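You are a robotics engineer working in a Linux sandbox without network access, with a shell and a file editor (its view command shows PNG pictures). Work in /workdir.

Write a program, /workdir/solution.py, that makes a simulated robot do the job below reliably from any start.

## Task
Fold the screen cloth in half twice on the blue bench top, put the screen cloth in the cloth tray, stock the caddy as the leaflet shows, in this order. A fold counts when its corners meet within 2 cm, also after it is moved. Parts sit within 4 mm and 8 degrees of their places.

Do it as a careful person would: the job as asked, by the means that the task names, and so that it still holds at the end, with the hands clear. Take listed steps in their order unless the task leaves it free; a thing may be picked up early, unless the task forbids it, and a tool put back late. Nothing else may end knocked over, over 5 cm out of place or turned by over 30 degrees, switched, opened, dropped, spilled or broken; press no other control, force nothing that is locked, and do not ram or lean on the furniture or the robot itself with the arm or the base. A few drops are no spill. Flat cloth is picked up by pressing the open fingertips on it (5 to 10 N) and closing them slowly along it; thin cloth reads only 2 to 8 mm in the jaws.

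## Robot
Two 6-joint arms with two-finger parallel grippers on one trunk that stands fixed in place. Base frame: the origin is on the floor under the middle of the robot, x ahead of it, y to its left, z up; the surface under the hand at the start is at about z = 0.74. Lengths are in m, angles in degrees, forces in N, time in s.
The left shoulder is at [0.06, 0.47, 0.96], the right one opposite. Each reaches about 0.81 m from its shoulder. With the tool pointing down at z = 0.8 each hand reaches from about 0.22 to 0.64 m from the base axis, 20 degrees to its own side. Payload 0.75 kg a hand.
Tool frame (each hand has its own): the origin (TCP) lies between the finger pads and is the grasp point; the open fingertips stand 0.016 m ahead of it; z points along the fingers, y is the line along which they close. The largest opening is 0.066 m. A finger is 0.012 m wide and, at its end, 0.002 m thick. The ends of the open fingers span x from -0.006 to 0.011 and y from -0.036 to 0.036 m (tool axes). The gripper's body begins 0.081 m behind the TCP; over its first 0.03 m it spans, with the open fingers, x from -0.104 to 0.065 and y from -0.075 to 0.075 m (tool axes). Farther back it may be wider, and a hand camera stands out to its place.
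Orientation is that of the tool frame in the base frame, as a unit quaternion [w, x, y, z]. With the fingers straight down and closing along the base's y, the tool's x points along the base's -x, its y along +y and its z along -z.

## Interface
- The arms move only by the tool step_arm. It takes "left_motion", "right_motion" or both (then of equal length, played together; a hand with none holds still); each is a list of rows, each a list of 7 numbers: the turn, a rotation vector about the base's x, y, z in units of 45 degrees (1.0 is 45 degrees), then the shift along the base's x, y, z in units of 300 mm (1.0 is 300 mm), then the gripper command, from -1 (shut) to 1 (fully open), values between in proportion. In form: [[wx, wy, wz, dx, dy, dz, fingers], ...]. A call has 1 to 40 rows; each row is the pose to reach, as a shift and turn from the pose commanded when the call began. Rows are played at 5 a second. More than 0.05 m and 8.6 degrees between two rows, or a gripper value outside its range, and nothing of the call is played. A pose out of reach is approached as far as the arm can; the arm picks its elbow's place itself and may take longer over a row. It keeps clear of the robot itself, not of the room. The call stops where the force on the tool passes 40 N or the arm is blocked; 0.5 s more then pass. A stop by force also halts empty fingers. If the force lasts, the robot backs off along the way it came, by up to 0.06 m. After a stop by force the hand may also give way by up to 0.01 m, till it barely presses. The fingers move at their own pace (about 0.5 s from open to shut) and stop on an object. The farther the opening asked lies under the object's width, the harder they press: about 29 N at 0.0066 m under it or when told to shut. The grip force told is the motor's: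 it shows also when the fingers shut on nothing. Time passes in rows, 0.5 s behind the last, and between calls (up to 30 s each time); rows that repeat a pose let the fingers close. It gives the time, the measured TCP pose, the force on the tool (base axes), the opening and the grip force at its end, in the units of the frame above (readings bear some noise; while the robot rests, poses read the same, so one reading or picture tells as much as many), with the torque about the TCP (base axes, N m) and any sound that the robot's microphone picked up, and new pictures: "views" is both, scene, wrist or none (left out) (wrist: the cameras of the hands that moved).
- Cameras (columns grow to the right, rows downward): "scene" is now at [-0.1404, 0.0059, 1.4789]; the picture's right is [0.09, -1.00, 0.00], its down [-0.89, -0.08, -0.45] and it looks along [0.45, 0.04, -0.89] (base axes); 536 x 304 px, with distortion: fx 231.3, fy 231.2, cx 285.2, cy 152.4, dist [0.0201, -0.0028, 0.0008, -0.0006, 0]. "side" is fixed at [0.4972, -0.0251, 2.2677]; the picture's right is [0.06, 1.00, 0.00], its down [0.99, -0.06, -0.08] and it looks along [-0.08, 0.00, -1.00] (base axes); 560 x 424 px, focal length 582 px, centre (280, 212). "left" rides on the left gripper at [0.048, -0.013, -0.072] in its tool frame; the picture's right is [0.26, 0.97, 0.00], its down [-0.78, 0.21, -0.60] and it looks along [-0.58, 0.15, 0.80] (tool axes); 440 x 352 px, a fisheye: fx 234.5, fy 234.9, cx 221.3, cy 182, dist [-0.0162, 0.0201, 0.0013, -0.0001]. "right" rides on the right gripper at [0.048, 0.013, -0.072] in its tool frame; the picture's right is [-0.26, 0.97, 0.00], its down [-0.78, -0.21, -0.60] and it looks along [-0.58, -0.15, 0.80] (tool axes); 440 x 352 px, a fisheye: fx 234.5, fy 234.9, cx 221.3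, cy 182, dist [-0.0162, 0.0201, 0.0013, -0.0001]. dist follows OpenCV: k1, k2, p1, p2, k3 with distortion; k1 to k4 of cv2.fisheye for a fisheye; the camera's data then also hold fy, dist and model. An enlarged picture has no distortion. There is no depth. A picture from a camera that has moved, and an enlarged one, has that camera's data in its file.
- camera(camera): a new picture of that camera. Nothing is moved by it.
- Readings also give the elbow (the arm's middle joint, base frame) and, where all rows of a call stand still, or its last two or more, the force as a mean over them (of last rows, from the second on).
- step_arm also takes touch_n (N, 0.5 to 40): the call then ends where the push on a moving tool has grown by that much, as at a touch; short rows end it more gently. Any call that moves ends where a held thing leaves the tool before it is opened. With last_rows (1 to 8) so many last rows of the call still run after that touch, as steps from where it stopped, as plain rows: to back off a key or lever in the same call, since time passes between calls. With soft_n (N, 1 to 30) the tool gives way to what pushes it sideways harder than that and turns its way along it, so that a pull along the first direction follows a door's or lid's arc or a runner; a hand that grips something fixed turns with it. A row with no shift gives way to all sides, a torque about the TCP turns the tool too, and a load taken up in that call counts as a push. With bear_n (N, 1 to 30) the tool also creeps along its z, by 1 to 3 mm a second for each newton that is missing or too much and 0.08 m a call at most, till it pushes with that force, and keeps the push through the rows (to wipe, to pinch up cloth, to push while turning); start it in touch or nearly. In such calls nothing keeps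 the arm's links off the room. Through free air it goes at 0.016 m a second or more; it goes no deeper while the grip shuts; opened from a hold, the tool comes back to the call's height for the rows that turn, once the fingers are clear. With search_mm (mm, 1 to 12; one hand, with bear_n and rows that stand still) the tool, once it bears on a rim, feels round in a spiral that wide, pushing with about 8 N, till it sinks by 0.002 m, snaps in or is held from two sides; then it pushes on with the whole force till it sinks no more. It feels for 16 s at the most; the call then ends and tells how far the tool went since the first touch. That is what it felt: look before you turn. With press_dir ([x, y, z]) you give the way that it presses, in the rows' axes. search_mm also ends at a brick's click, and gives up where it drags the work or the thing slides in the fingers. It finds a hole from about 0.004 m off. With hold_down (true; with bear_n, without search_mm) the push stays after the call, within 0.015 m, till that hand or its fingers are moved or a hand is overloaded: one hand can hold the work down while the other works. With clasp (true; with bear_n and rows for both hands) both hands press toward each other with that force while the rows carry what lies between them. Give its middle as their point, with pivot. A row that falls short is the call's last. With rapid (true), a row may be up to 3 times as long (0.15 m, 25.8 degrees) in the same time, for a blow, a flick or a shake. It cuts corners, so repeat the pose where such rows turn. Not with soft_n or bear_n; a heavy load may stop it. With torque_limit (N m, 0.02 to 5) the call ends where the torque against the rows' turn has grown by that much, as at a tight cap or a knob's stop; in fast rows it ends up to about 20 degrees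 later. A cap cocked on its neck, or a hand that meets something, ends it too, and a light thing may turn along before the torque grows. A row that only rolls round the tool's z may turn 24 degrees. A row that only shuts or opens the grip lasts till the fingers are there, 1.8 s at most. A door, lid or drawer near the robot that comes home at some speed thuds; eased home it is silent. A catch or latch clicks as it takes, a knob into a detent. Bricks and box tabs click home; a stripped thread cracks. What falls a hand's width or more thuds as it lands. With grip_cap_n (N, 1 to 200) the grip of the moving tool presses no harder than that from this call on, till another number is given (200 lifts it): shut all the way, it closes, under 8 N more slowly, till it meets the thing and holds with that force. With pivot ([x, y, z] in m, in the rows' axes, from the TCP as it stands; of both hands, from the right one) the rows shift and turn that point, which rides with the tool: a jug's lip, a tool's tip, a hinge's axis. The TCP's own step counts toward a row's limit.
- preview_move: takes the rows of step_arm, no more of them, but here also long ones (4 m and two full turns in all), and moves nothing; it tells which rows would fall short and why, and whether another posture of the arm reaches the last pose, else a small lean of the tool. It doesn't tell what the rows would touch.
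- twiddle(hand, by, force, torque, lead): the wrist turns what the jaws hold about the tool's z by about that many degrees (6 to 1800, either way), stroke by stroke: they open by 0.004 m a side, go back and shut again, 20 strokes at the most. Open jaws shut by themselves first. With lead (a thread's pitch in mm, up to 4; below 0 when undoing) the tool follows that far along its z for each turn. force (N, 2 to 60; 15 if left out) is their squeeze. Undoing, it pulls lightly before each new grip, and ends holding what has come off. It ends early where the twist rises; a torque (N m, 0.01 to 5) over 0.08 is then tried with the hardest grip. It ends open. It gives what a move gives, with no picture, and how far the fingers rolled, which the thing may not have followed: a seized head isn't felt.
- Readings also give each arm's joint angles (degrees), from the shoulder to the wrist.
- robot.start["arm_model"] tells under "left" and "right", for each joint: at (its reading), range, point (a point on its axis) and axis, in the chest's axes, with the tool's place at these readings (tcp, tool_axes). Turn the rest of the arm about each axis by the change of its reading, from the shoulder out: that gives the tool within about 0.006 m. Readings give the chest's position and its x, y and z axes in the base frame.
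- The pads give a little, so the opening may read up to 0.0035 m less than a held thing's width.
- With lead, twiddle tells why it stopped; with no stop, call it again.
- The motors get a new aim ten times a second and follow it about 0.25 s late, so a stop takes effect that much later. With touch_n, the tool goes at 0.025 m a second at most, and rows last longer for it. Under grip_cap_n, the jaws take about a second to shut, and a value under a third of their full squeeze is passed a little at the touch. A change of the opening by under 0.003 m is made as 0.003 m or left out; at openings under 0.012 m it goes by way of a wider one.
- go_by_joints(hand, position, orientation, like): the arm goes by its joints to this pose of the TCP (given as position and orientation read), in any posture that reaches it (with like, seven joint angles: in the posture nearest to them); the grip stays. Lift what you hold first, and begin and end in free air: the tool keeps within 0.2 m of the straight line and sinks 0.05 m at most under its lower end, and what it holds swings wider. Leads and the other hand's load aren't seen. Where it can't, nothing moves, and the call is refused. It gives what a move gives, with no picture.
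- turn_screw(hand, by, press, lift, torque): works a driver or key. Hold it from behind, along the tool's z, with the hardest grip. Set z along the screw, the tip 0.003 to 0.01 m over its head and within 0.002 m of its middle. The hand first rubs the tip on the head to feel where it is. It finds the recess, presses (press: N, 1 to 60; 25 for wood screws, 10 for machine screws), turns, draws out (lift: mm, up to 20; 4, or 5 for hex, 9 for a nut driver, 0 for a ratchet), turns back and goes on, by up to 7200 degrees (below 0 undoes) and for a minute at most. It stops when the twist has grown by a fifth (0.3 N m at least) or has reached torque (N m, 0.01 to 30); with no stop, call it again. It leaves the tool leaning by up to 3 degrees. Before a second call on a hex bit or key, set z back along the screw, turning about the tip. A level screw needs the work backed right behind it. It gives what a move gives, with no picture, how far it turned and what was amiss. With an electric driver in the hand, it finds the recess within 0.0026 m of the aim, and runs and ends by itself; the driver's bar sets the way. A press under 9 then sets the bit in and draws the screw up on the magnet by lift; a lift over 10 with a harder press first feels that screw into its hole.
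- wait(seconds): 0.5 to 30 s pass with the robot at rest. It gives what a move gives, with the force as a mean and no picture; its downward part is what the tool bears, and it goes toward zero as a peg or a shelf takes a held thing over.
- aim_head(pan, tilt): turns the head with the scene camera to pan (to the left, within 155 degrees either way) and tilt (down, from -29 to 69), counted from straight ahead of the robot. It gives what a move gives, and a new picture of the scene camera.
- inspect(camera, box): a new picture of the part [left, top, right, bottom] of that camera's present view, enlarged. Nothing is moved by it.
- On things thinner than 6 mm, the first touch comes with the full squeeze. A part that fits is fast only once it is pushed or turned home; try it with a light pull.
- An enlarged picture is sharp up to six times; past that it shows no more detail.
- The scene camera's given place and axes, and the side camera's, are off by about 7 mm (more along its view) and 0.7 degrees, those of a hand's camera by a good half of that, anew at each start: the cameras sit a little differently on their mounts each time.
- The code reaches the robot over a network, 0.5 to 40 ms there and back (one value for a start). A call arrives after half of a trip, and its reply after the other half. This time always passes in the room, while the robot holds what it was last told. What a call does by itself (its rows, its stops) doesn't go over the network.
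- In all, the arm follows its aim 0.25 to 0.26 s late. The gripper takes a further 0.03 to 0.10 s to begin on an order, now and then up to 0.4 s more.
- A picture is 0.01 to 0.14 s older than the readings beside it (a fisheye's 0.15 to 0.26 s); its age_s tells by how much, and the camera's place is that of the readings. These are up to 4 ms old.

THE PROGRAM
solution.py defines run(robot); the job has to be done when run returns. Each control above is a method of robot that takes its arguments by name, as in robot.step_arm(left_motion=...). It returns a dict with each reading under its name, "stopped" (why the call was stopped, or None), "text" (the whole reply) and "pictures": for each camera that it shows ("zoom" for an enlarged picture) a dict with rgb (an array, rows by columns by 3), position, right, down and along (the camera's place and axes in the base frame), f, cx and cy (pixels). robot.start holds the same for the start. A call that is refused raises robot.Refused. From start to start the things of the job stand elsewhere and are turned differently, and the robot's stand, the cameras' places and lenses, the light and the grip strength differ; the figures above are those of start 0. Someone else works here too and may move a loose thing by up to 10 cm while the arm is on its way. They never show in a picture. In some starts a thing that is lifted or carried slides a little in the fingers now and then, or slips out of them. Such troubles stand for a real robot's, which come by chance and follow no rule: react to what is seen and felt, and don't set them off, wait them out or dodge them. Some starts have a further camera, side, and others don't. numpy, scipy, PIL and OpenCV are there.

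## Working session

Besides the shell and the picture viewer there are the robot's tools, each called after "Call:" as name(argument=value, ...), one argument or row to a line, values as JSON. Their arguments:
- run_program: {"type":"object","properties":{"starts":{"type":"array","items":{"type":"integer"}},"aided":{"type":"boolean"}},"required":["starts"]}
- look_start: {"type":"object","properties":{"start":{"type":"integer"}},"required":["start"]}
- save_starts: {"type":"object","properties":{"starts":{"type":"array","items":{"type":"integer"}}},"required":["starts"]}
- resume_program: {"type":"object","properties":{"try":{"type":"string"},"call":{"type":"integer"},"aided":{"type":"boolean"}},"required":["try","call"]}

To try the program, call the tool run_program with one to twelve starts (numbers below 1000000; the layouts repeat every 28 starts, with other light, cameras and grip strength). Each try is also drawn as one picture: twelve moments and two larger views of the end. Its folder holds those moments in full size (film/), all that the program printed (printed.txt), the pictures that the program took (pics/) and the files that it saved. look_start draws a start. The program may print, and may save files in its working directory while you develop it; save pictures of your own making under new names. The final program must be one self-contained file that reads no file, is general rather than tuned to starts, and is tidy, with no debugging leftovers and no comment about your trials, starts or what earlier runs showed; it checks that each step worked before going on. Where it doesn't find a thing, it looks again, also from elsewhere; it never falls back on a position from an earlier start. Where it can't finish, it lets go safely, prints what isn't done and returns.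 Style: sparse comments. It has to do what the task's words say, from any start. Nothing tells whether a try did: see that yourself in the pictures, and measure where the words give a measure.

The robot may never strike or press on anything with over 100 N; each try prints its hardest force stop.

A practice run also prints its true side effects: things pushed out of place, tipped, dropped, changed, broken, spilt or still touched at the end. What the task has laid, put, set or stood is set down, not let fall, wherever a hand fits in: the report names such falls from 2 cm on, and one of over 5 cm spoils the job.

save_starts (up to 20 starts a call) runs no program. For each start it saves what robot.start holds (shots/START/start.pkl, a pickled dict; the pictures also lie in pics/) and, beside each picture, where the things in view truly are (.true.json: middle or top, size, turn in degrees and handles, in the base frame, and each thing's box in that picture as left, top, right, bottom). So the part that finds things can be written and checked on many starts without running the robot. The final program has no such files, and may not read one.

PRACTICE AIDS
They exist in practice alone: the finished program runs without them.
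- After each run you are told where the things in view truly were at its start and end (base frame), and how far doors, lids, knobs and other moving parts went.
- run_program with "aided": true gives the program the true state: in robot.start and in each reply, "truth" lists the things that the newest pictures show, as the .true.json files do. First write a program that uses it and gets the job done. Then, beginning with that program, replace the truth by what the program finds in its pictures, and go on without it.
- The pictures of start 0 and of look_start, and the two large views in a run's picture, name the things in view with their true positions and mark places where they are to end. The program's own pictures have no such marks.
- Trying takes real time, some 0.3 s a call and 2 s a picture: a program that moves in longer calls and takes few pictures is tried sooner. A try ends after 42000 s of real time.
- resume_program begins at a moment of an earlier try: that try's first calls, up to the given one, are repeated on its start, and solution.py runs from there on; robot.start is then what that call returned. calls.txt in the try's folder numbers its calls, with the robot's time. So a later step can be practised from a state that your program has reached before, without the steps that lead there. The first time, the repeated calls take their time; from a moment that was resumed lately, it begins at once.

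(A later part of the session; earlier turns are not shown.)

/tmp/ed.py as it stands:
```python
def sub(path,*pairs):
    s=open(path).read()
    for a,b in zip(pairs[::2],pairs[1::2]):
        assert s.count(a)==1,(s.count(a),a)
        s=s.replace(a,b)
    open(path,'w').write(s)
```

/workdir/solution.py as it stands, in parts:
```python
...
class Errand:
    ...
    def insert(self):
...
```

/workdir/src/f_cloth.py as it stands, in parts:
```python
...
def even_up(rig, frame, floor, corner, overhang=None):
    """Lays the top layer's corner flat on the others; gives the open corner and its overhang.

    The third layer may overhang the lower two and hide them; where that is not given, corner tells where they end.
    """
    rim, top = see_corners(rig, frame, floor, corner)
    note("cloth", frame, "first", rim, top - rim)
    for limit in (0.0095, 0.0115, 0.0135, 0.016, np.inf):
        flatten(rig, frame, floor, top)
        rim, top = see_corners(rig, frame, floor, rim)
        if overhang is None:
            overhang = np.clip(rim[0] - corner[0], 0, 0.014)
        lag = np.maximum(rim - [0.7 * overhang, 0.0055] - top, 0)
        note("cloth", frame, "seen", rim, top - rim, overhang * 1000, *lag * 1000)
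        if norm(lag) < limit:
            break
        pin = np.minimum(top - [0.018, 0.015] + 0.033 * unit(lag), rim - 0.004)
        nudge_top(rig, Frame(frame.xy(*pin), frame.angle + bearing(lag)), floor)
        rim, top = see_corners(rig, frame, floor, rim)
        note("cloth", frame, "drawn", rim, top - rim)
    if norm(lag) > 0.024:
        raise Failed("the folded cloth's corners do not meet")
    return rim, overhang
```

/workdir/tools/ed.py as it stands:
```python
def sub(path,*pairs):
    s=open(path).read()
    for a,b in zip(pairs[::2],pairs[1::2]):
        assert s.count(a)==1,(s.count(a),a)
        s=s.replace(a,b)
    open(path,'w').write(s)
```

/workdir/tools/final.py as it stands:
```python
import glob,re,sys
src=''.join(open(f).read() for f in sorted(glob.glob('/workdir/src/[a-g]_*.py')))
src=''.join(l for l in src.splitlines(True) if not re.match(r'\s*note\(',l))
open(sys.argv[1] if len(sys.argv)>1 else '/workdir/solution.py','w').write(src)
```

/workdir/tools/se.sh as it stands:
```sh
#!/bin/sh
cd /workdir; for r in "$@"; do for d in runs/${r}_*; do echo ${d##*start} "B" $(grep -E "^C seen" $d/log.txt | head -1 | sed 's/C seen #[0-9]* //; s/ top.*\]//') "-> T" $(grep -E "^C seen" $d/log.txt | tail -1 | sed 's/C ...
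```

Call:
run_program(
  starts=[627,537,599,579,587,597,524,530,498,513,551,463],
  aided=true,
)

```text
start 627: the program ran to its end; ended at 293 s after 198 calls; force stops 0; side effects: none; picture: runs/329_start627/film.png
truly, at the start (base frame, m): screen cloth middle [0.395, 0.195, 0.741], its own corners [[0.235, 0.333, 0.741], [0.256, 0.036, 0.741], [0.554, 0.062, 0.742], [0.531, 0.35, 0.741]], 100% lying open; blue bench top top [0.535, 0.175, 0.74], turned -90.0 degrees; cloth tray inside top [0.385, 0.51, 0.744], turned -90.0 degrees; cleaning caddy middle [0.422, -0.049, 0.754], turned -177.0 degrees; solvent bottle middle [0.464, -0.297, 0.793], turned -41.0 degrees; screen spray middle [0.249, -0.109, 0.794], turned -102.0 degrees; finger cot tube middle [0.285, -0.393, 0.775], turned -169.0 degrees; air blower middle [0.25, -0.183, 0.794], turned -151.0 degrees; swab tube middle [0.261, -0.28, 0.783], turned -174.0 degrees; lens brush middle [0.224, -0.006, 0.78], turned 94.0 degrees; inspection torch middle [0.389, -0.315, 0.782], turned -103.0 degrees; sticker tub middle [0.361, -0.199, 0.769], turned 160.0 degrees; leaflet middle [0.702, -0.071, 0.873], turned -94.0 degrees; cloth tray middle [0.385, 0.51, 0.752], turned -90.0 degrees
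truly, at the end (base frame, m): screen cloth middle [0.385, 0.515, 0.748], its own corners [[0.45, 0.441, 0.747], [0.448, 0.439, 0.752], [0.451, 0.444, 0.76], [0.447, 0.445, 0.745]], 26% lying open; blue bench top top [0.535, 0.175, 0.74], turned -90.0 degrees; cloth tray inside top [0.385, 0.51, 0.744], turned -90.0 degrees; cleaning caddy middle [0.422, -0.049, 0.754], turned -177.0 degrees; solvent bottle middle [0.464, -0.297, 0.793], turned -41.0 degrees; screen spray middle [0.249, -0.109, 0.794], turned -102.0 degrees; finger cot tube middle [0.285, -0.393, 0.775], turned -169.0 degrees; air blower middle [0.25, -0.183, 0.794], turned -151.0 degrees; swab tube middle [0.261, -0.28, 0.783], turned -174.0 degrees; lens brush middle [0.224, -0.006, 0.78], turned 94.0 degrees; inspection torch middle [0.389, -0.315, 0.782], turned -103.0 degrees; sticker tub middle [0.361, -0.199, 0.769], turned 160.0 degrees; cloth tray middle [0.385, 0.51, 0.752], turned -90.0 degrees; red lead middle [0.342, -0.765, 0.742]; red power plug middle [0.49, -0.73, 0.745], turned -90.0 degrees; red usb plug middle [0.488, -0.8, 0.744], turned -90.0 degrees
Stopped: end. Not done: x.

start 537: the program ran to its end; ended at 306 s after 195 calls; force stops 0; side effects: none; picture: runs/329_start537/film.png
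truly, at the start (base frame, m): screen cloth middle [0.521, -0.015, 0.741], its own corners [[0.369, 0.131, 0.741], [0.374, -0.166, 0.741], [0.672, -0.156, 0.742], [0.665, 0.132, 0.741]], 100% lying open; blue bench top top [0.635, -0.025, 0.74], turned -90.0 degrees; cloth tray inside top [0.485, 0.31, 0.744], turned -90.0 degrees; cleaning caddy middle [0.605, -0.385, 0.754], turned -91.0 degrees; solvent bottle middle [0.486, -0.205, 0.793], turned -89.0 degrees; screen spray middle [0.385, -0.201, 0.794], turned -32.0 degrees; finger cot tube middle [0.404, -0.441, 0.775], turned -43.0 degrees; air blower middle [0.486, -0.332, 0.794], turned 82.0 degrees; swab tube middle [0.344, -0.476, 0.783], turned 170.0 degrees; lens brush middle [0.526, -0.542, 0.78], turned -161.0 degrees; inspection torch middle [0.494, -0.4, 0.782], turned 153.0 degrees; sticker tub middle [0.381, -0.376, 0.769], turned -63.0 degrees; cloth tray middle [0.485, 0.31, 0.752], turned -90.0 degrees; leaflet middle [0.833, -0.283, 0.873], turned -96.0 degrees
truly, at the end (base frame, m): screen cloth middle [0.486, 0.331, 0.749], its own corners [[0.556, 0.262, 0.747], [0.551, 0.26, 0.751], [0.552, 0.262, 0.753], [0.551, 0.266, 0.745]], 25% lying open; blue bench top top [0.635, -0.025, 0.74], turned -90.0 degrees; cloth tray inside top [0.485, 0.31, 0.744], turned -90.0 degrees; cleaning caddy middle [0.605, -0.385, 0.754], turned -91.0 degrees; solvent bottle middle [0.401, -0.291, 0.793], turned -93.0 degrees; screen spray middle [0.385, -0.201, 0.794], turned -32.0 degrees; finger cot tube middle [0.404, -0.441, 0.775], turned -43.0 degrees; air blower middle [0.486, -0.332, 0.794], turned 82.0 degrees; swab tube middle [0.344, -0.476, 0.783], turned 170.0 degrees; lens brush middle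 [0.526, -0.542, 0.78], turned -161.0 degrees; inspection torch middle [0.494, -0.4, 0.782], turned 153.0 degrees; sticker tub middle [0.381, -0.376, 0.769], turned -63.0 degrees; cloth tray middle [0.485, 0.31, 0.752], turned -90.0 degrees
Stopped: end. Not done: x.

start 599: the program ran to its end; ended at 272 s after 181 calls; force stops 0; side effects: none; picture: runs/329_start599/film.png
truly, at the start (base frame, m): screen cloth middle [0.395, 0.195, 0.741], its own corners [[0.235, 0.333, 0.741], [0.256, 0.036, 0.741], [0.554, 0.062, 0.742], [0.531, 0.35, 0.741]], 100% lying open; blue bench top top [0.535, 0.175, 0.74], turned -90.0 degrees; cloth tray inside top [0.385, 0.51, 0.744], turned -90.0 degrees; cleaning caddy middle [0.422, -0.049, 0.754], turned -177.0 degrees; solvent bottle middle [0.464, -0.297, 0.793], turned -41.0 degrees; screen spray middle [0.249, -0.109, 0.794], turned -102.0 degrees; finger cot tube middle [0.285, -0.393, 0.775], turned -169.0 degrees; air blower middle [0.25, -0.183, 0.794], turned -151.0 degrees; swab tube middle [0.261, -0.28, 0.783], turned -174.0 degrees; lens brush middle [0.224, -0.006, 0.78], turned 94.0 degrees; inspection torch middle [0.389, -0.315, 0.782], turned -103.0 degrees; sticker tub middle [0.361, -0.199, 0.769], turned 160.0 degrees; leaflet middle [0.702, -0.072, 0.873], turned -94.0 degrees; cloth tray middle [0.385, 0.51, 0.752], turned -90.0 degrees
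truly, at the end (base frame, m): screen cloth middle [0.383, 0.518, 0.748], its own corners [[0.451, 0.446, 0.747], [0.449, 0.441, 0.755], [0.452, 0.448, 0.759], [0.445, 0.449, 0.745]], 26% lying open; blue bench top top [0.535, 0.175, 0.74], turned -90.0 degrees; cloth tray inside top [0.385, 0.51, 0.744], turned -90.0 degrees; cleaning caddy middle [0.422, -0.049, 0.754], turned -177.0 degrees; solvent bottle middle [0.464, -0.297, 0.793], turned -41.0 degrees; screen spray middle [0.249, -0.109, 0.794], turned -102.0 degrees; finger cot tube middle [0.285, -0.393, 0.775], turned -169.0 degrees; air blower middle [0.25, -0.183, 0.794], turned -151.0 degrees; swab tube middle [0.261, -0.28, 0.783], turned -174.0 degrees; lens brush middle [0.224, -0.006, 0.78], turned 94.0 degrees; inspection torch middle [0.389, -0.315, 0.782], turned -103.0 degrees; sticker tub middle [0.361, -0.199, 0.769], turned 160.0 degrees; cloth tray middle [0.385, 0.51, 0.752], turned -90.0 degrees; red lead middle [0.342, -0.765, 0.742]; red power plug middle [0.49, -0.73, 0.745], turned -90.0 degrees; red usb plug middle [0.488, -0.8, 0.744], turned -90.0 degrees
Stopped: end. Not done: x.

start 579: the program ran to its end; ended at 271 s after 177 calls; force stops 0; side effects: none; picture: runs/329_start579/film.png
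truly, at the start (base frame, m): screen cloth middle [0.407, 0.12, 0.741], its own corners [[0.243, 0.253, 0.741], [0.273, -0.043, 0.741], [0.57, -0.008, 0.742], [0.538, 0.279, 0.741]], 100% lying open; blue bench top top [0.585, 0.075, 0.74], turned -90.0 degrees; cloth tray inside top [0.435, 0.41, 0.744], turned -90.0 degrees; cleaning caddy middle [0.554, -0.308, 0.754], turned -65.0 degrees; solvent bottle middle [0.398, -0.307, 0.793], turned 50.0 degrees; screen spray middle [0.264, -0.337, 0.794], turned -171.0 degrees; finger cot tube middle [0.329, -0.387, 0.775], turned 166.0 degrees; air blower middle [0.294, -0.264, 0.794], turned 148.0 degrees; swab tube middle [0.291, -0.1, 0.783], turned -156.0 degrees; lens brush middle [0.447, -0.135, 0.78], turned -152.0 degrees; inspection torch middle [0.369, -0.442, 0.782], turned 43.0 degrees; sticker tub middle [0.385, -0.114, 0.769], turned -142.0 degrees; leaflet middle [0.774, -0.225, 0.873], turned -90.0 degrees
truly, at the end (base frame, m): screen cloth middle [0.43, 0.42, 0.748], its own corners [[0.492, 0.343, 0.747], [0.488, 0.341, 0.754], [0.495, 0.347, 0.759], [0.489, 0.346, 0.745]], 26% lying open; blue bench top top [0.585, 0.075, 0.74], turned -90.0 degrees; cloth tray inside top [0.435, 0.41, 0.744], turned -90.0 degrees; cleaning caddy middle [0.554, -0.308, 0.754], turned -65.0 degrees; solvent bottle middle [0.398, -0.307, 0.793], turned 50.0 degrees; screen spray middle [0.264, -0.337, 0.794], turned -171.0 degrees; finger cot tube middle [0.329, -0.387, 0.775], turned 166.0 degrees; air blower middle [0.294, -0.264, 0.794], turned 148.0 degrees; swab tube middle [0.291, -0.1, 0.783], turned -156.0 degrees; lens brush middle [0.447, -0.135, 0.78], turned -152.0 degrees; inspection torch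 middle [0.369, -0.442, 0.782], turned 43.0 degrees; sticker tub middle [0.385, -0.114, 0.769], turned -142.0 degrees; cloth tray middle [0.435, 0.41, 0.752], turned -90.0 degrees; red lead middle [0.392, -0.865, 0.742]; red power plug middle [0.54, -0.83, 0.745], turned -90.0 degrees
Stopped: end. Not done: x.

start 587: the program ran to its end; ended at 273 s after 179 calls; force stops 0; side effects: none; picture: runs/329_start587/film.png
truly, at the start (base frame, m): screen cloth middle [0.394, 0.067, 0.741], its own corners [[0.219, 0.186, 0.741], [0.274, -0.107, 0.741], [0.567, -0.047, 0.742], [0.512, 0.236, 0.741]], 100% lying open; blue bench top top [0.535, 0.025, 0.74], turned -90.0 degrees; cloth tray inside top [0.385, 0.36, 0.744], turned -90.0 degrees; cleaning caddy middle [0.486, -0.272, 0.754], turned -84.0 degrees; solvent bottle middle [0.353, -0.366, 0.793], turned -72.0 degrees; screen spray middle [0.224, -0.494, 0.794], turned -83.0 degrees; finger cot tube middle [0.303, -0.444, 0.775], turned 75.0 degrees; air blower middle [0.4, -0.517, 0.794], turned 96.0 degrees; swab tube middle [0.355, -0.255, 0.783], turned -151.0 degrees; lens brush middle [0.351, -0.315, 0.78], turned 90.0 degrees; inspection torch middle [0.328, -0.171, 0.782], turned 86.0 degrees; sticker tub middle [0.22, -0.246, 0.769], turned -54.0 degrees
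truly, at the end (base frame, m): screen cloth middle [0.39, 0.382, 0.748], its own corners [[0.456, 0.311, 0.746], [0.457, 0.311, 0.755], [0.459, 0.313, 0.76], [0.452, 0.314, 0.745]], 27% lying open; blue bench top top [0.535, 0.025, 0.74], turned -90.0 degrees; cloth tray inside top [0.385, 0.36, 0.744], turned -90.0 degrees; cleaning caddy middle [0.486, -0.272, 0.754], turned -84.0 degrees; solvent bottle middle [0.353, -0.366, 0.793], turned -72.0 degrees; screen spray middle [0.224, -0.494, 0.794], turned -83.0 degrees; finger cot tube middle [0.303, -0.444, 0.775], turned 75.0 degrees; air blower middle [0.4, -0.517, 0.794], turned 96.0 degrees; swab tube middle [0.355, -0.255, 0.783], turned -151.0 degrees; lens brush middle [0.351, -0.315, 0.78], turned 90.0 degrees; inspection torch middle [0.328, -0.171, 0.782], turned 86.0 degrees; sticker tub middle [0.22, -0.246, 0.769], turned -54.0 degrees; cloth tray middle [0.385, 0.36, 0.752], turned -90.0 degrees; red lead middle [0.342, -0.915, 0.742]; red power plug middle [0.49, -0.88, 0.745], turned -90.0 degrees
Stopped: end. Not done: x.

start 597: the program ran to its end; ended at 322 s after 220 calls; force stops 0; side effects: none; picture: runs/329_start597/film.png
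truly, at the start (base frame, m): screen cloth middle [0.484, 0.059, 0.741], its own corners [[0.342, 0.216, 0.741], [0.327, -0.082, 0.741], [0.625, -0.092, 0.742], [0.638, 0.196, 0.741]], 100% lying open; blue bench top top [0.585, 0.025, 0.74], turned -90.0 degrees; cloth tray inside top [0.435, 0.36, 0.744], turned -90.0 degrees; cleaning caddy middle [0.507, -0.409, 0.754], turned -89.0 degrees; solvent bottle middle [0.352, -0.357, 0.793], turned -1.0 degrees; screen spray middle [0.339, -0.222, 0.794], turned 50.0 degrees; finger cot tube middle [0.291, -0.343, 0.775], turned -10.0 degrees; air blower middle [0.602, -0.226, 0.794], turned 103.0 degrees; swab tube middle [0.274, -0.485, 0.783], turned -42.0 degrees; lens brush middle [0.284, -0.113, 0.78], turned 97.0 degrees; inspection torch middle [0.351, -0.512, 0.782], turned 6.0 degrees; sticker tub middle [0.36, -0.142, 0.769], turned -89.0 degrees; leaflet middle [0.771, -0.227, 0.873], turned -97.0 degrees; cloth tray middle [0.435, 0.36, 0.752], turned -90.0 degrees
truly, at the end (base frame, m): screen cloth middle [0.434, 0.371, 0.748], its own corners [[0.509, 0.304, 0.746], [0.505, 0.301, 0.748], [0.508, 0.313, 0.759], [0.498, 0.304, 0.745]], 26% lying open; blue bench top top [0.585, 0.025, 0.74], turned -90.0 degrees; cloth tray inside top [0.435, 0.36, 0.744], turned -90.0 degrees; cleaning caddy middle [0.507, -0.409, 0.754], turned -89.0 degrees; solvent bottle middle [0.352, -0.357, 0.793], turned -1.0 degrees; screen spray middle [0.339, -0.222, 0.794], turned 50.0 degrees; finger cot tube middle [0.291, -0.343, 0.775], turned -10.0 degrees; air blower middle [0.602, -0.226, 0.794], turned 103.0 degrees; swab tube middle [0.274, -0.485, 0.783], turned -42.0 degrees; lens brush middle [0.284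, -0.113, 0.78], turned 97.0 degrees; inspection torch middle [0.351, -0.512, 0.782], turned 6.0 degrees; sticker tub middle [0.36, -0.142, 0.769], turned -89.0 degrees; cloth tray middle [0.435, 0.36, 0.752], turned -90.0 degrees; red lead middle [0.392, -0.915, 0.742]
Stopped: end. Not done: x.

start 524: the program ran to its end; ended at 259 s after 174 calls; force stops 0; side effects: none; picture: runs/329_start524/film.png
truly, at the start (base frame, m): screen cloth middle [0.37, 0.07, 0.741], its own corners [[0.224, 0.223, 0.741], [0.217, -0.075, 0.741], [0.515, -0.077, 0.742], [0.52, 0.211, 0.741]], 100% lying open; blue bench top top [0.535, 0.025, 0.74], turned -90.0 degrees; cloth tray inside top [0.385, 0.36, 0.744], turned -90.0 degrees; cleaning caddy middle [0.467, -0.262, 0.754], turned 93.0 degrees; solvent bottle middle [0.257, -0.424, 0.793], turned 174.0 degrees; screen spray middle [0.313, -0.15, 0.794], turned 85.0 degrees; finger cot tube middle [0.232, -0.357, 0.775], turned 167.0 degrees; air blower middle [0.338, -0.209, 0.794], turned -83.0 degrees; swab tube middle [0.231, -0.295, 0.783], turned 140.0 degrees; lens brush middle [0.286, -0.298, 0.78], turned 160.0 degrees; inspection torch middle [0.346, -0.378, 0.782], turned -127.0 degrees; sticker tub middle [0.342, -0.321, 0.769], turned -13.0 degrees; leaflet middle [0.695, -0.257, 0.873], turned -85.0 degrees
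truly, at the end (base frame, m): screen cloth middle [0.386, 0.365, 0.748], its own corners [[0.457, 0.293, 0.747], [0.452, 0.293, 0.748], [0.454, 0.301, 0.76], [0.451, 0.294, 0.745]], 27% lying open; blue bench top top [0.535, 0.025, 0.74], turned -90.0 degrees; cloth tray inside top [0.385, 0.36, 0.744], turned -90.0 degrees; cleaning caddy middle [0.467, -0.262, 0.754], turned 93.0 degrees; solvent bottle middle [0.257, -0.424, 0.793], turned 174.0 degrees; screen spray middle [0.313, -0.15, 0.794], turned 85.0 degrees; finger cot tube middle [0.232, -0.357, 0.775], turned 167.0 degrees; air blower middle [0.338, -0.209, 0.794], turned -83.0 degrees; swab tube middle [0.231, -0.295, 0.783], turned 140.0 degrees; lens brush middle [0.286, -0.298, 0.78], turned 160.0 degrees; inspection torch middle [0.346, -0.378, 0.782], turned -127.0 degrees; sticker tub middle [0.342, -0.321, 0.769], turned -13.0 degrees; cloth tray middle [0.385, 0.36, 0.752], turned -90.0 degrees; red lead middle [0.342, -0.915, 0.742]; red power plug middle [0.49, -0.88, 0.745], turned -90.0 degrees
Stopped: end. Not done: x.

start 530: the program ran to its end; ended at 270 s after 178 calls; force stops 0; side effects: none; picture: runs/329_start530/film.png
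truly, at the start (base frame, m): screen cloth middle [0.482, 0.06, 0.741], its own corners [[0.323, 0.198, 0.741], [0.343, -0.098, 0.741], [0.64, -0.073, 0.742], [0.619, 0.214, 0.741]], 100% lying open; blue bench top top [0.635, 0.025, 0.74], turned -90.0 degrees; cloth tray inside top [0.485, 0.36, 0.744], turned -90.0 degrees; cleaning caddy middle [0.604, -0.38, 0.754], turned 75.0 degrees; solvent bottle middle [0.412, -0.305, 0.793], turned 83.0 degrees; screen spray middle [0.472, -0.381, 0.794], turned 127.0 degrees; finger cot tube middle [0.458, -0.194, 0.775], turned 31.0 degrees; air blower middle [0.422, -0.475, 0.794], turned -167.0 degrees; swab tube middle [0.301, -0.421, 0.783], turned -62.0 degrees; lens brush middle [0.645, -0.109, 0.78], turned 153.0 degrees; inspection torch middle [0.476, -0.254, 0.782], turned -149.0 degrees; sticker tub middle [0.372, -0.154, 0.769], turned 71.0 degrees
truly, at the end (base frame, m): screen cloth middle [0.486, 0.378, 0.748], its own corners [[0.55, 0.305, 0.747], [0.546, 0.303, 0.752], [0.549, 0.302, 0.758], [0.548, 0.308, 0.745]], 26% lying open; blue bench top top [0.635, 0.025, 0.74], turned -90.0 degrees; cloth tray inside top [0.485, 0.36, 0.744], turned -90.0 degrees; cleaning caddy middle [0.604, -0.38, 0.754], turned 75.0 degrees; solvent bottle middle [0.412, -0.305, 0.793], turned 83.0 degrees; screen spray middle [0.472, -0.381, 0.794], turned 127.0 degrees; finger cot tube middle [0.458, -0.194, 0.775], turned 31.0 degrees; air blower middle [0.422, -0.475, 0.794], turned -167.0 degrees; swab tube middle [0.301, -0.421, 0.783], turned -62.0 degrees; lens brush middle [0.645, -0.109, 0.78], turned 153.0 degrees; inspection torch middle [0.476, -0.254, 0.782], turned -149.0 degrees; sticker tub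 middle [0.372, -0.154, 0.769], turned 71.0 degrees; cloth tray middle [0.485, 0.36, 0.752], turned -90.0 degrees
Stopped: end. Not done: x.

start 498: the program ran to its end; ended at 270 s after 176 calls; force stops 0; side effects: none; picture: runs/329_start498/film.png
truly, at the start (base frame, m): screen cloth middle [0.412, 0.011, 0.741], its own corners [[0.261, 0.159, 0.741], [0.263, -0.139, 0.741], [0.562, -0.132, 0.742], [0.558, 0.157, 0.741]], 99% lying open; blue bench top top [0.585, -0.025, 0.74], turned -90.0 degrees; cloth tray inside top [0.435, 0.31, 0.744], turned -90.0 degrees; cleaning caddy middle [0.577, -0.285, 0.754], turned -97.0 degrees; solvent bottle middle [0.511, -0.472, 0.793], turned 170.0 degrees; screen spray middle [0.366, -0.189, 0.794], turned -3.0 degrees; finger cot tube middle [0.316, -0.332, 0.775], turned 171.0 degrees; air blower middle [0.382, -0.337, 0.794], turned 148.0 degrees; swab tube middle [0.463, -0.348, 0.783], turned 85.0 degrees; lens brush middle [0.312, -0.475, 0.78], turned 7.0 degrees; inspection torch middle [0.297, -0.263, 0.782], turned -175.0 degrees; sticker tub middle [0.367, -0.267, 0.769], turned 161.0 degrees; cloth tray middle [0.435, 0.31, 0.752], turned -90.0 degrees
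truly, at the end (base frame, m): screen cloth middle [0.432, 0.336, 0.748], its own corners [[0.497, 0.26, 0.747], [0.493, 0.259, 0.757], [0.492, 0.264, 0.76], [0.495, 0.264, 0.745]], 26% lying open; blue bench top top [0.585, -0.025, 0.74], turned -90.0 degrees; cloth tray inside top [0.435, 0.31, 0.744], turned -90.0 degrees; cleaning caddy middle [0.577, -0.285, 0.754], turned -97.0 degrees; solvent bottle middle [0.511, -0.472, 0.793], turned 170.0 degrees; screen spray middle [0.419, -0.424, 0.794], turned -38.0 degrees; finger cot tube middle [0.316, -0.332, 0.775], turned 171.0 degrees; air blower middle [0.382, -0.337, 0.794], turned 148.0 degrees; swab tube middle [0.463, -0.348, 0.783], turned 85.0 degrees; lens brush middle [0.312, -0.475, 0.78], turned 7.0 degrees; inspection torch middle [0.297, -0.263, 0.782], turned -175.0 degrees; sticker tub middle [0.367, -0.267, 0.769], turned 161.0 degrees; cloth tray middle [0.435, 0.31, 0.752], turned -90.0 degrees
Stopped: end. Not done: x.

start 513: the program ran to its end; ended at 297 s after 207 calls; force stops 0; side effects: none; picture: runs/329_start513/film.png
truly, at the start (base frame, m): screen cloth middle [0.484, 0.059, 0.741], its own corners [[0.342, 0.216, 0.741], [0.327, -0.082, 0.741], [0.625, -0.092, 0.742], [0.638, 0.196, 0.741]], 100% lying open; blue bench top top [0.585, 0.025, 0.74], turned -90.0 degrees; cloth tray inside top [0.435, 0.36, 0.744], turned -90.0 degrees; cleaning caddy middle [0.507, -0.409, 0.754], turned -89.0 degrees; solvent bottle middle [0.352, -0.357, 0.793], turned -1.0 degrees; screen spray middle [0.339, -0.222, 0.794], turned 50.0 degrees; finger cot tube middle [0.291, -0.343, 0.775], turned -10.0 degrees; air blower middle [0.602, -0.226, 0.794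], turned 103.0 degrees; swab tube middle [0.274, -0.485, 0.783], turned -42.0 degrees; lens brush middle [0.284, -0.113, 0.78], turned 97.0 degrees; inspection torch middle [0.351, -0.512, 0.782], turned 6.0 degrees; sticker tub middle [0.36, -0.143, 0.769], turned -89.0 degrees; leaflet middle [0.771, -0.227, 0.873], turned -97.0 degrees; cloth tray middle [0.435, 0.36, 0.752], turned -90.0 degrees
truly, at the end (base frame, m): screen cloth middle [0.434, 0.374, 0.748], its own corners [[0.508, 0.307, 0.746], [0.508, 0.311, 0.748], [0.512, 0.312, 0.751], [0.495, 0.305, 0.745]], 26% lying open; blue bench top top [0.585, 0.025, 0.74], turned -90.0 degrees; cloth tray inside top [0.435, 0.36, 0.744], turned -90.0 degrees; cleaning caddy middle [0.507, -0.409, 0.754], turned -89.0 degrees; solvent bottle middle [0.352, -0.357, 0.793], turned -1.0 degrees; screen spray middle [0.339, -0.222, 0.794], turned 50.0 degrees; finger cot tube middle [0.291, -0.343, 0.775], turned -10.0 degrees; air blower middle [0.602, -0.226, 0.794], turned 103.0 degrees; swab tube middle [0.274, -0.485, 0.783], turned -42.0 degrees; lens brush middle [0.284, -0.113, 0.78], turned 97.0 degrees; inspection torch middle [0.351, -0.512, 0.782], turned 6.0 degrees; sticker tub middle [0.36, -0.143, 0.769], turned -89.0 degrees; cloth tray middle [0.435, 0.36, 0.752], turned -90.0 degrees; red lead middle [0.392, -0.915, 0.742]
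Stopped: end. Not done: x.

start 551: the program ran to its end; ended at 269 s after 179 calls; force stops 0; side effects: none; picture: runs/329_start551/film.png
truly, at the start (base frame, m): screen cloth middle [0.407, 0.12, 0.741], its own corners [[0.243, 0.253, 0.741], [0.273, -0.043, 0.741], [0.57, -0.008, 0.742], [0.539, 0.279, 0.741]], 100% lying open; blue bench top top [0.585, 0.075, 0.74], turned -90.0 degrees; cloth tray inside top [0.435, 0.41, 0.744], turned -90.0 degrees; cleaning caddy middle [0.554, -0.308, 0.754], turned -65.0 degrees; solvent bottle middle [0.398, -0.307, 0.793], turned 50.0 degrees; screen spray middle [0.264, -0.337, 0.794], turned -171.0 degrees; finger cot tube middle [0.329, -0.388, 0.775], turned 166.0 degrees; air blower middle [0.293, -0.264, 0.794], turned 148.0 degrees; swab tube middle [0.291, -0.1, 0.783], turned -156.0 degrees; lens brush middle [0.447, -0.135, 0.78], turned -152.0 degrees; inspection torch middle [0.368, -0.442, 0.782], turned 43.0 degrees; sticker tub middle [0.385, -0.114, 0.769], turned -142.0 degrees; leaflet middle [0.774, -0.225, 0.873], turned -90.0 degrees; cloth tray middle [0.435, 0.41, 0.752], turned -90.0 degrees
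truly, at the end (base frame, m): screen cloth middle [0.438, 0.414, 0.748], its own corners [[0.504, 0.339, 0.747], [0.5, 0.335, 0.752], [0.505, 0.347, 0.76], [0.5, 0.342, 0.745]], 27% lying open; blue bench top top [0.585, 0.075, 0.74], turned -90.0 degrees; cloth tray inside top [0.435, 0.41, 0.744], turned -90.0 degrees; cleaning caddy middle [0.554, -0.308, 0.754], turned -65.0 degrees; solvent bottle middle [0.398, -0.307, 0.793], turned 50.0 degrees; screen spray middle [0.264, -0.337, 0.794], turned -171.0 degrees; finger cot tube middle [0.329, -0.388, 0.775], turned 166.0 degrees; air blower middle [0.293, -0.264, 0.794], turned 148.0 degrees; swab tube middle [0.291, -0.1, 0.783], turned -156.0 degrees; lens brush middle [0.447, -0.135, 0.78], turned -152.0 degrees; inspection torch middle [0.368, -0.442, 0.782], turned 43.0 degrees; sticker tub middle [0.385, -0.114, 0.769], turned -142.0 degrees; cloth tray middle [0.435, 0.41, 0.752], turned -90.0 degrees; red lead middle [0.392, -0.865, 0.742]; red power plug middle [0.54, -0.83, 0.745], turned -90.0 degrees
Stopped: end. Not done: x.

start 463: the program ran to its end; ended at 262 s after 180 calls; force stops 0; side effects: none; picture: runs/329_start463/film.png
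truly, at the start (base frame, m): screen cloth middle [0.467, 0.057, 0.741], its own corners [[0.309, 0.198, 0.741], [0.325, -0.099, 0.741], [0.623, -0.078, 0.742], [0.606, 0.21, 0.741]], 100% lying open; blue bench top top [0.585, 0.025, 0.74], turned -90.0 degrees; cloth tray inside top [0.435, 0.36, 0.744], turned -90.0 degrees; cleaning caddy middle [0.585, -0.282, 0.754], turned -89.0 degrees; solvent bottle middle [0.546, -0.467, 0.793], turned 120.0 degrees; screen spray middle [0.347, -0.14, 0.794], turned -118.0 degrees; finger cot tube middle [0.433, -0.196, 0.775], turned -109.0 degrees; air blower middle [0.339, -0.456, 0.794], turned -77.0 degrees; swab tube middle [0.383, -0.323, 0.783], turned 75.0 degrees; lens brush middle [0.282, -0.281, 0.78], turned -89.0 degrees; inspection torch middle [0.331, -0.317, 0.782], turned 164.0 degrees; sticker tub middle [0.282, -0.205, 0.769], turned 43.0 degrees
truly, at the end (base frame, m): screen cloth middle [0.437, 0.37, 0.748], its own corners [[0.507, 0.301, 0.747], [0.505, 0.297, 0.754], [0.507, 0.306, 0.76], [0.502, 0.303, 0.745]], 26% lying open; blue bench top top [0.585, 0.025, 0.74], turned -90.0 degrees; cloth tray inside top [0.435, 0.36, 0.744], turned -90.0 degrees; cleaning caddy middle [0.585, -0.282, 0.754], turned -89.0 degrees; solvent bottle middle [0.546, -0.467, 0.793], turned 120.0 degrees; screen spray middle [0.347, -0.14, 0.794], turned -118.0 degrees; finger cot tube middle [0.433, -0.196, 0.775], turned -109.0 degrees; air blower middle [0.339, -0.456, 0.794], turned -77.0 degrees; swab tube middle [0.383, -0.323, 0.783], turned 75.0 degrees; lens brush middle [0.282, -0.281, 0.78], turned -89.0 degrees; inspection torch middle [0.331, -0.317, 0.782], turned 164.0 degrees; sticker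 tub middle [0.282, -0.205, 0.769], turned 43.0 degrees; cloth tray middle [0.435, 0.36, 0.752], turned -90.0 degrees; red lead middle [0.392, -0.915, 0.742]
Stopped: end. Not done: x.
```

```bash
cd /workdir && sh tools/se.sh 329; for s in 597 513 524 551; do echo == $s; grep -E "^(C|STOP|SHORT|N (pinch|hang|near|closed|firm|again|lifted))" runs/329_start$s/log.txt | grep -v "C tap" | cut -c1-190; done
```

```text
463 B (0 7 1) (7 3 11) (-2 2 15) max 15 4.3 6.3 2.5 -> T (2 5 2) (6 3 9) (-3 5 15) max 16 2.6 6.2 0.0 D1
498 B (4 3 2) (9 -3 12) (2 -5 16) max 17 5.0 3.7 5.8 -> T (4 2 2) (5 -2 12) (-0 -3 15) max 15 3.0 2.9 3.0 D0
513 B (-3 14 0) (-7 11 2) (-13 9 4) max 16 0.0 18.5 0.0 -> T (-2 13 1) (-6 13 3) (-7 17 6) max 19 0.0 8.0 0.0 D2
524 B (4 6 1) (2 1 3) (-4 -0 15) max 17 0.0 7.7 3.8 -> T (1 6 2) (1 1 3) (-7 3 15) max 17 0.0 9.3 0.0 D1
530 B (4 5 2) (7 2 9) (-3 0 14) max 15 0.5 9.1 4.0 -> T (3 2 2) (5 -2 7) (6 1 13) max 14 0.3 0.0 0.0 D1
537 B (6 4 2) (-0 -2 6) (-2 -6 9) max 15 0.0 7.5 8.0 -> T (4 5 2) (6 -0 6) (4 1 8) max 9 0.0 2.0 1.8 D1
551 B (-0 7 1) (6 2 10) (-4 2 15) max 16 2.5 8.0 1.5 -> T (3 4 2) (7 -0 7) (-5 5 15) max 17 1.5 10.7 0.0 D1
579 B (5 3 2) (4 -1 11) (-2 -1 15) max 15 0.0 7.5 1.0 -> T (3 3 2) (5 -1 9) (-1 6 14) max 15 0.0 6.0 0.0 D1
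587 B (3 5 1) (4 0 13) (0 -5 16) max 18 0.0 4.2 8.5 -> T (3 4 1) (3 5 10) (1 7 15) max 17 0.0 4.5 0.0 D1
597 B (-0 13 1) (2 7 3) (-11 2 15) max 21 0.0 12.5 8.8 -> T (-0 11 1) (3 7 3) (-9 10 14) max 19 0.0 12.8 0.0 D3
599 B (3 8 2) (12 5 12) (0 5 16) max 17 7.5 6.7 0.0 -> T (3 6 2) (8 4 10) (1 7 14) max 16 4.5 4.1 0.0 D1
627 B (2 5 1) (2 2 11) (-7 2 16) max 18 0.0 10.0 0.3 -> T (4 3 2) (6 1 7) (1 4 15) max 16 0.0 4.3 0.0 D2
== 597
N pinch #47 [0.0022, 0.0022] [ 0.1 -1.7] [-1.6  0.3] -0.0 1.6
N hang #50 (146 -1 41) (152 -0 39) (-145 18 42) (-145 9 35)
C f1 #56 (4 11 1) (3 9 2) c3,c2 (152 55) (-146 62) [-146.    71.9] [156.9  68. ] [nan  3.]
N near #60 [-146.2   71. ] -10.8
C f1 #67 (4 10 1) (-4 8 22) c3,c2 (152 56) (-120 62) 11.5
N closed #70 4.4
N lifted #72 3.0
C take #74 (1 12 0) (2 0 31) c3,c2 (152 56) (-68 60) 3.0 0.0
C far #77 (1 13 0) (2 0 30) c3,c2 (151 56) (47 58) [156.9  68. ] [154.6  68.8]
C held #80 (-0 12 -1) (-36 1 42) (-39 1 11) max 57 top 44 c3 (152 56 1) [-40.3 -21.5]
C f2 #89 (-0 13 1) (2 7 3) (-12 1 18) max 24 top 31 c3 (152 56 0) 
C first #104 (-0 13 1) (2 7 3) (-12 2 16) max 22 top 30 c3 (152 56 0) [152.3  70.3] [-14.2 -13.5]
C seen #114 (-0 13 1) (2 7 3) (-11 2 15) max 21 top 30 c3 (152 56 0) [152.3  70.5] [-12.5 -14.3] 0.0 12.5 8.8
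C drawn #124 (-0 11 0) (3 7 3) (-7 7 16) max 19 top 22 c3 (150 55 0) [152.3  69.5] [-10.   -7.5]
C seen #134 (-0 11 0) (3 7 3) (-6 8 15) max 18 top 22 c3 (150 55 0) [151.3  69.5] [-8.  -7.8] 0.0 8.0 2.3
C land #148 (-0 11 0) (3 7 3) (-6 8 15) max 18 top 21 c3 (73 59 0) 
C hold #150 (-0 11 0) (3 7 3) (-8 8 15) max 19 top 30 c3 (74 60 0) [-42.7   4.7] 7.0
C down #153 (-0 10 1) (3 7 3) (-17 14 14) max 26 top 42 c3 (70 61 4) 3.3
C first #164 (-1 10 1) (2 7 3) (-18 14 14) max 27 top 26 c3 (71 61 4) [74.3 74.3] [-21.5   0. ]
C seen #174 (-1 11 1) (2 7 3) (-18 14 13) max 26 top 26 c3 (71 61 4) [74.3 74.8] [-21.5   0. ] 0.0 21.5 0.0
C drawn #183 (-0 11 1) (3 7 3) (-10 12 14) max 21 top 24 c3 (69 61 4) [72.8 75.5] [-14.3  -1.5]
C seen #194 (-0 10 1) (3 7 3) (-11 12 14) max 21 top 24 c3 (69 61 4) [72.5 75. ] [-14.3  -2. ] 0.0 14.3 0.0
C drawn #204 (1 11 1) (4 7 3) (-8 10 14) max 19 top 24 c3 (69 63 4) [73.5 76.8] [-13.   -2.8]
C seen #214 (-0 11 1) (3 7 3) (-9 10 14) max 19 top 24 c3 (70 63 4) [73.3 76.5] [-12.8  -2.8] 0.0 12.8 0.0
== 513
N pinch #51 [0.0025, 0.0025] [ 0.9 -1.3] [-1.3  1.1] -0.0 0.6
N hang #54 (143 -2 42) (147 -0 41) (-148 21 51) (-150 11 44)
C f1 #60 (6 7 1) (5 8 2) c3,c2 (148 62) (-150 62) [-148.8   71.8] [154.5  71.3] [ nan -1.6]
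N near #64 [-149.2   70.5] -10.5
C f1 #70 (4 8 1) (3 -2 15) c3,c2 (148 62) (-120 61) 13.3
N closed #73 5.0
N lifted #75 2.5
C take #77 (-3 14 0) (0 -2 15) c3,c2 (148 62) (-71 61) 2.5 0.0
C far #80 (-3 14 0) (0 -3 14) c3,c2 (148 62) (43 62) [154.5  71.3] [148.1  75.2]
C held #83 (-4 15 0) (-41 1 29) (-41 4 15) max 50 top 31 c3 (148 62 1) [-40.3 -19.9]
C f2 #92 (-4 14 0) (-8 11 2) (-14 10 4) max 17 top 22 c3 (148 62 1) 
C first #106 (-3 14 0) (-8 11 2) (-14 10 4) max 17 top 22 c3 (148 62 0) [146.9  77.2] [-15.2  -3. ]
C seen #117 (-3 14 0) (-7 11 2) (-13 9 4) max 16 top 21 c3 (148 62 0) [147.1  77.5] [-18.5  -4.3] 0.0 18.5 0.0
C drawn #127 (-3 15 1) (-6 11 3) (-3 14 10) max 17 top 20 c3 (147 60 0) [145.6  77.2] [-5.  -3.8]
C seen #138 (-3 15 1) (-6 12 3) (-3 15 6) max 16 top 20 c3 (147 60 0) [146.1  77. ] [-4.  -1.5] 0.0 4.0 0.0
C land #152 (-3 15 1) (-6 12 3) (-4 15 6) max 16 top 20 c3 (75 58 0) 
C hold #154 (-3 15 1) (-6 12 3) (-8 16 7) max 19 top 28 c3 (75 59 0) [-39.4   4.4] 6.5
C down #157 (-3 13 1) (-12 12 2) (-13 18 7) max 23 top 44 c3 (67 62 4) 4.3
C first #168 (-3 13 1) (-12 12 2) (-14 18 7) max 24 top 26 c3 (67 62 4) [68.  79.8] [-15.5  -2. ]
C seen #179 (-3 14 0) (-13 13 1) (-15 19 4) max 25 top 26 c3 (67 61 5) [67.3 80.5] [-14.8  -2. ] 0.0 14.8 0.0
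C drawn #189 (-2 13 1) (-6 13 3) (-6 16 13) max 21 top 24 c3 (69 60 4) [69.3 75.8] [-8.8 -1.3]
C seen #201 (-2 13 1) (-6 13 3) (-7 17 6) max 19 top 24 c3 (69 60 4) [69.3 77.3] [-8.  -1.8] 0.0 8.0 0.0
== 524
STOP call 44 stopped in row 3 (left hand): the held thing left the tool; the commanded pose is now the measured one
N pinch #48 [0.0024, 0.0024] [ 0.2 -1. ] [ 1.6 -0.7] -0.0 2.8
N hang #51 (141 0 38) (146 1 38) (-149 19 48) (-151 7 40)
C f1 #57 (5 6 1) (4 3 2) c3,c2 (149 61) (-150 66) [-149.2   71.9] [154.5  69.8] [nan 3.1]
N near #61 [-149.6   70.6] -6.0
C f1 #67 (5 6 1) (-4 -0 25) c3,c2 (149 61) (-123 66) 12.2
N closed #70 4.4
N lifted #72 2.9
C take #74 (4 6 1) (0 -2 31) c3,c2 (149 61) (-70 66) 2.9 0.0
C far #77 (4 6 1) (0 -2 30) c3,c2 (149 61) (42 66) [154.5  69.8] [154.6  68.5]
C held #80 (4 6 2) (-36 0 40) (-36 2 10) max 55 top 41 c3 (149 61 0) [-41.6 -16.8]
C f2 #89 (4 6 1) (2 1 3) (-6 -0 17) max 20 top 18 c3 (149 61 0) 
C first #99 (4 6 1) (2 1 3) (-5 1 16) max 18 top 17 c3 (149 61 0) [151.8  70.3] [-9.5 -8.8]
C seen #109 (4 6 1) (2 1 3) (-4 -0 15) max 17 top 16 c3 (149 61 0) [151.6  70.3] [-7.7 -9.3] 0.0 7.7 3.8
C land #123 (4 6 1) (2 1 3) (-4 -0 15) max 17 top 16 c3 (71 65 0) 
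C hold #125 (4 6 1) (3 1 3) (-6 1 15) max 18 top 20 c3 (75 69 0) [-43.8   6.8] 8.4
C down #128 (1 5 1) (1 -0 3) (-14 4 14) max 20 top 37 c3 (81 66 4) 3.2
C first #139 (2 5 1) (2 1 3) (-13 5 14) max 20 top 23 c3 (81 65 4) [82.3 73. ] [-15.3  -3.3]
C seen #149 (2 5 1) (2 1 3) (-13 4 15) max 21 top 23 c3 (81 65 4) [82.8 73. ] [-16.5  -3.8] 0.0 16.5 0.0
C drawn #158 (2 5 2) (1 -0 3) (-6 3 15) max 16 top 25 c3 (81 65 4) [82.5 73.5] [-9.5 -5.5]
C seen #168 (1 6 2) (1 1 3) (-7 3 15) max 17 top 25 c3 (81 65 4) [82. 74.] [-9.3 -5.3] 0.0 9.3 0.0
== 551
N pinch #47 [0.0024, 0.0025] [ 0.8 -0.2] [1.4 0.7] 3.0 2.8
N hang #50 (140 -12 40) (144 -3 39) (-154 14 49) (-152 2 40)
C f1 #56 (2 5 1) (-0 2 2) c3,c2 (147 61) (-150 67) [-150.1   69.6] [152.1  67.4] [nan 6.3]
N near #60 [-150.5   68.2] -2.2
C f1 #67 (1 6 1) (-3 -0 17) c3,c2 (147 61) (-126 67) 11.9
N closed #70 12.1
N firm #71 10.1
N again #73 5.3
N lifted #75 6.1
C take #77 (-0 7 1) (-1 3 18) c3,c2 (147 61) (-75 65) 6.0 0.0
C far #80 (-0 7 1) (-1 3 17) c3,c2 (147 61) (34 62) [152.1  67.4] [150.1  68. ]
C held #83 (-0 7 1) (-35 3 29) (-34 -0 11) max 46 top 31 c3 (147 61 0) [-34.7 -15.3]
C f2 #92 (-0 7 1) (3 1 15) (-6 1 17) max 18 top 18 c3 (147 61 0) 
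C first #103 (-0 7 1) (6 2 10) (-4 2 15) max 16 top 17 c3 (147 61 0) [152.8  69. ] [-10.  -7.]
C seen #113 (-0 7 1) (6 2 10) (-4 2 15) max 16 top 17 c3 (147 61 0) [152.6  69.2] [-9.7 -7. ] 2.5 8.0 1.5
C land #127 (-0 7 1) (6 2 10) (-4 2 15) max 16 top 17 c3 (69 65 0) 
C hold #129 (2 5 2) (8 0 10) (-3 2 15) max 15 top 25 c3 (70 66 0) [-48.5   5.5] 11.1
C down #132 (3 4 1) (5 -0 11) (-14 6 16) max 23 top 34 c3 (83 66 4) 10.2
C first #143 (3 4 1) (5 1 10) (-13 7 15) max 21 top 22 c3 (82 66 4) [84.8 71.3] [-17.8  -1.3]
C seen #153 (3 4 2) (5 1 9) (-13 6 15) max 21 top 22 c3 (82 66 4) [85. 71.] [-17.8  -1. ] 1.5 16.7 0.0
C drawn #163 (3 4 2) (7 -0 8) (-5 5 15) max 17 top 23 c3 (82 65 4) [86.3 71. ] [-11.8  -3. ]
C seen #173 (3 4 2) (7 -0 7) (-5 5 15) max 17 top 23 c3 (82 65 4) [87.  70.8] [-11.8  -2.8] 1.5 10.7 0.0
```

```bash
cd /workdir && python3 - <<'E'
import sys; sys.path.insert(0,'tools')
from ed import sub
sub('src/f_cloth.py','(0.0095, 0.0115, 0.0135, 0.016, np.inf)','(0.0085, 0.0085, 0.01, 0.012, np.inf)','0.7 * overhang, 0.0055]','0.7 * overhang, 0.007]')
E
python3 tools/final.py && python3 tools/lint.py && cp solution.py sol_330.py && mkdir -p old/330 && cp src/*.py old/330/ && grep -n "note(" solution.py | head -3; wc -l solution.py
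```

```text
1846 solution.py
```

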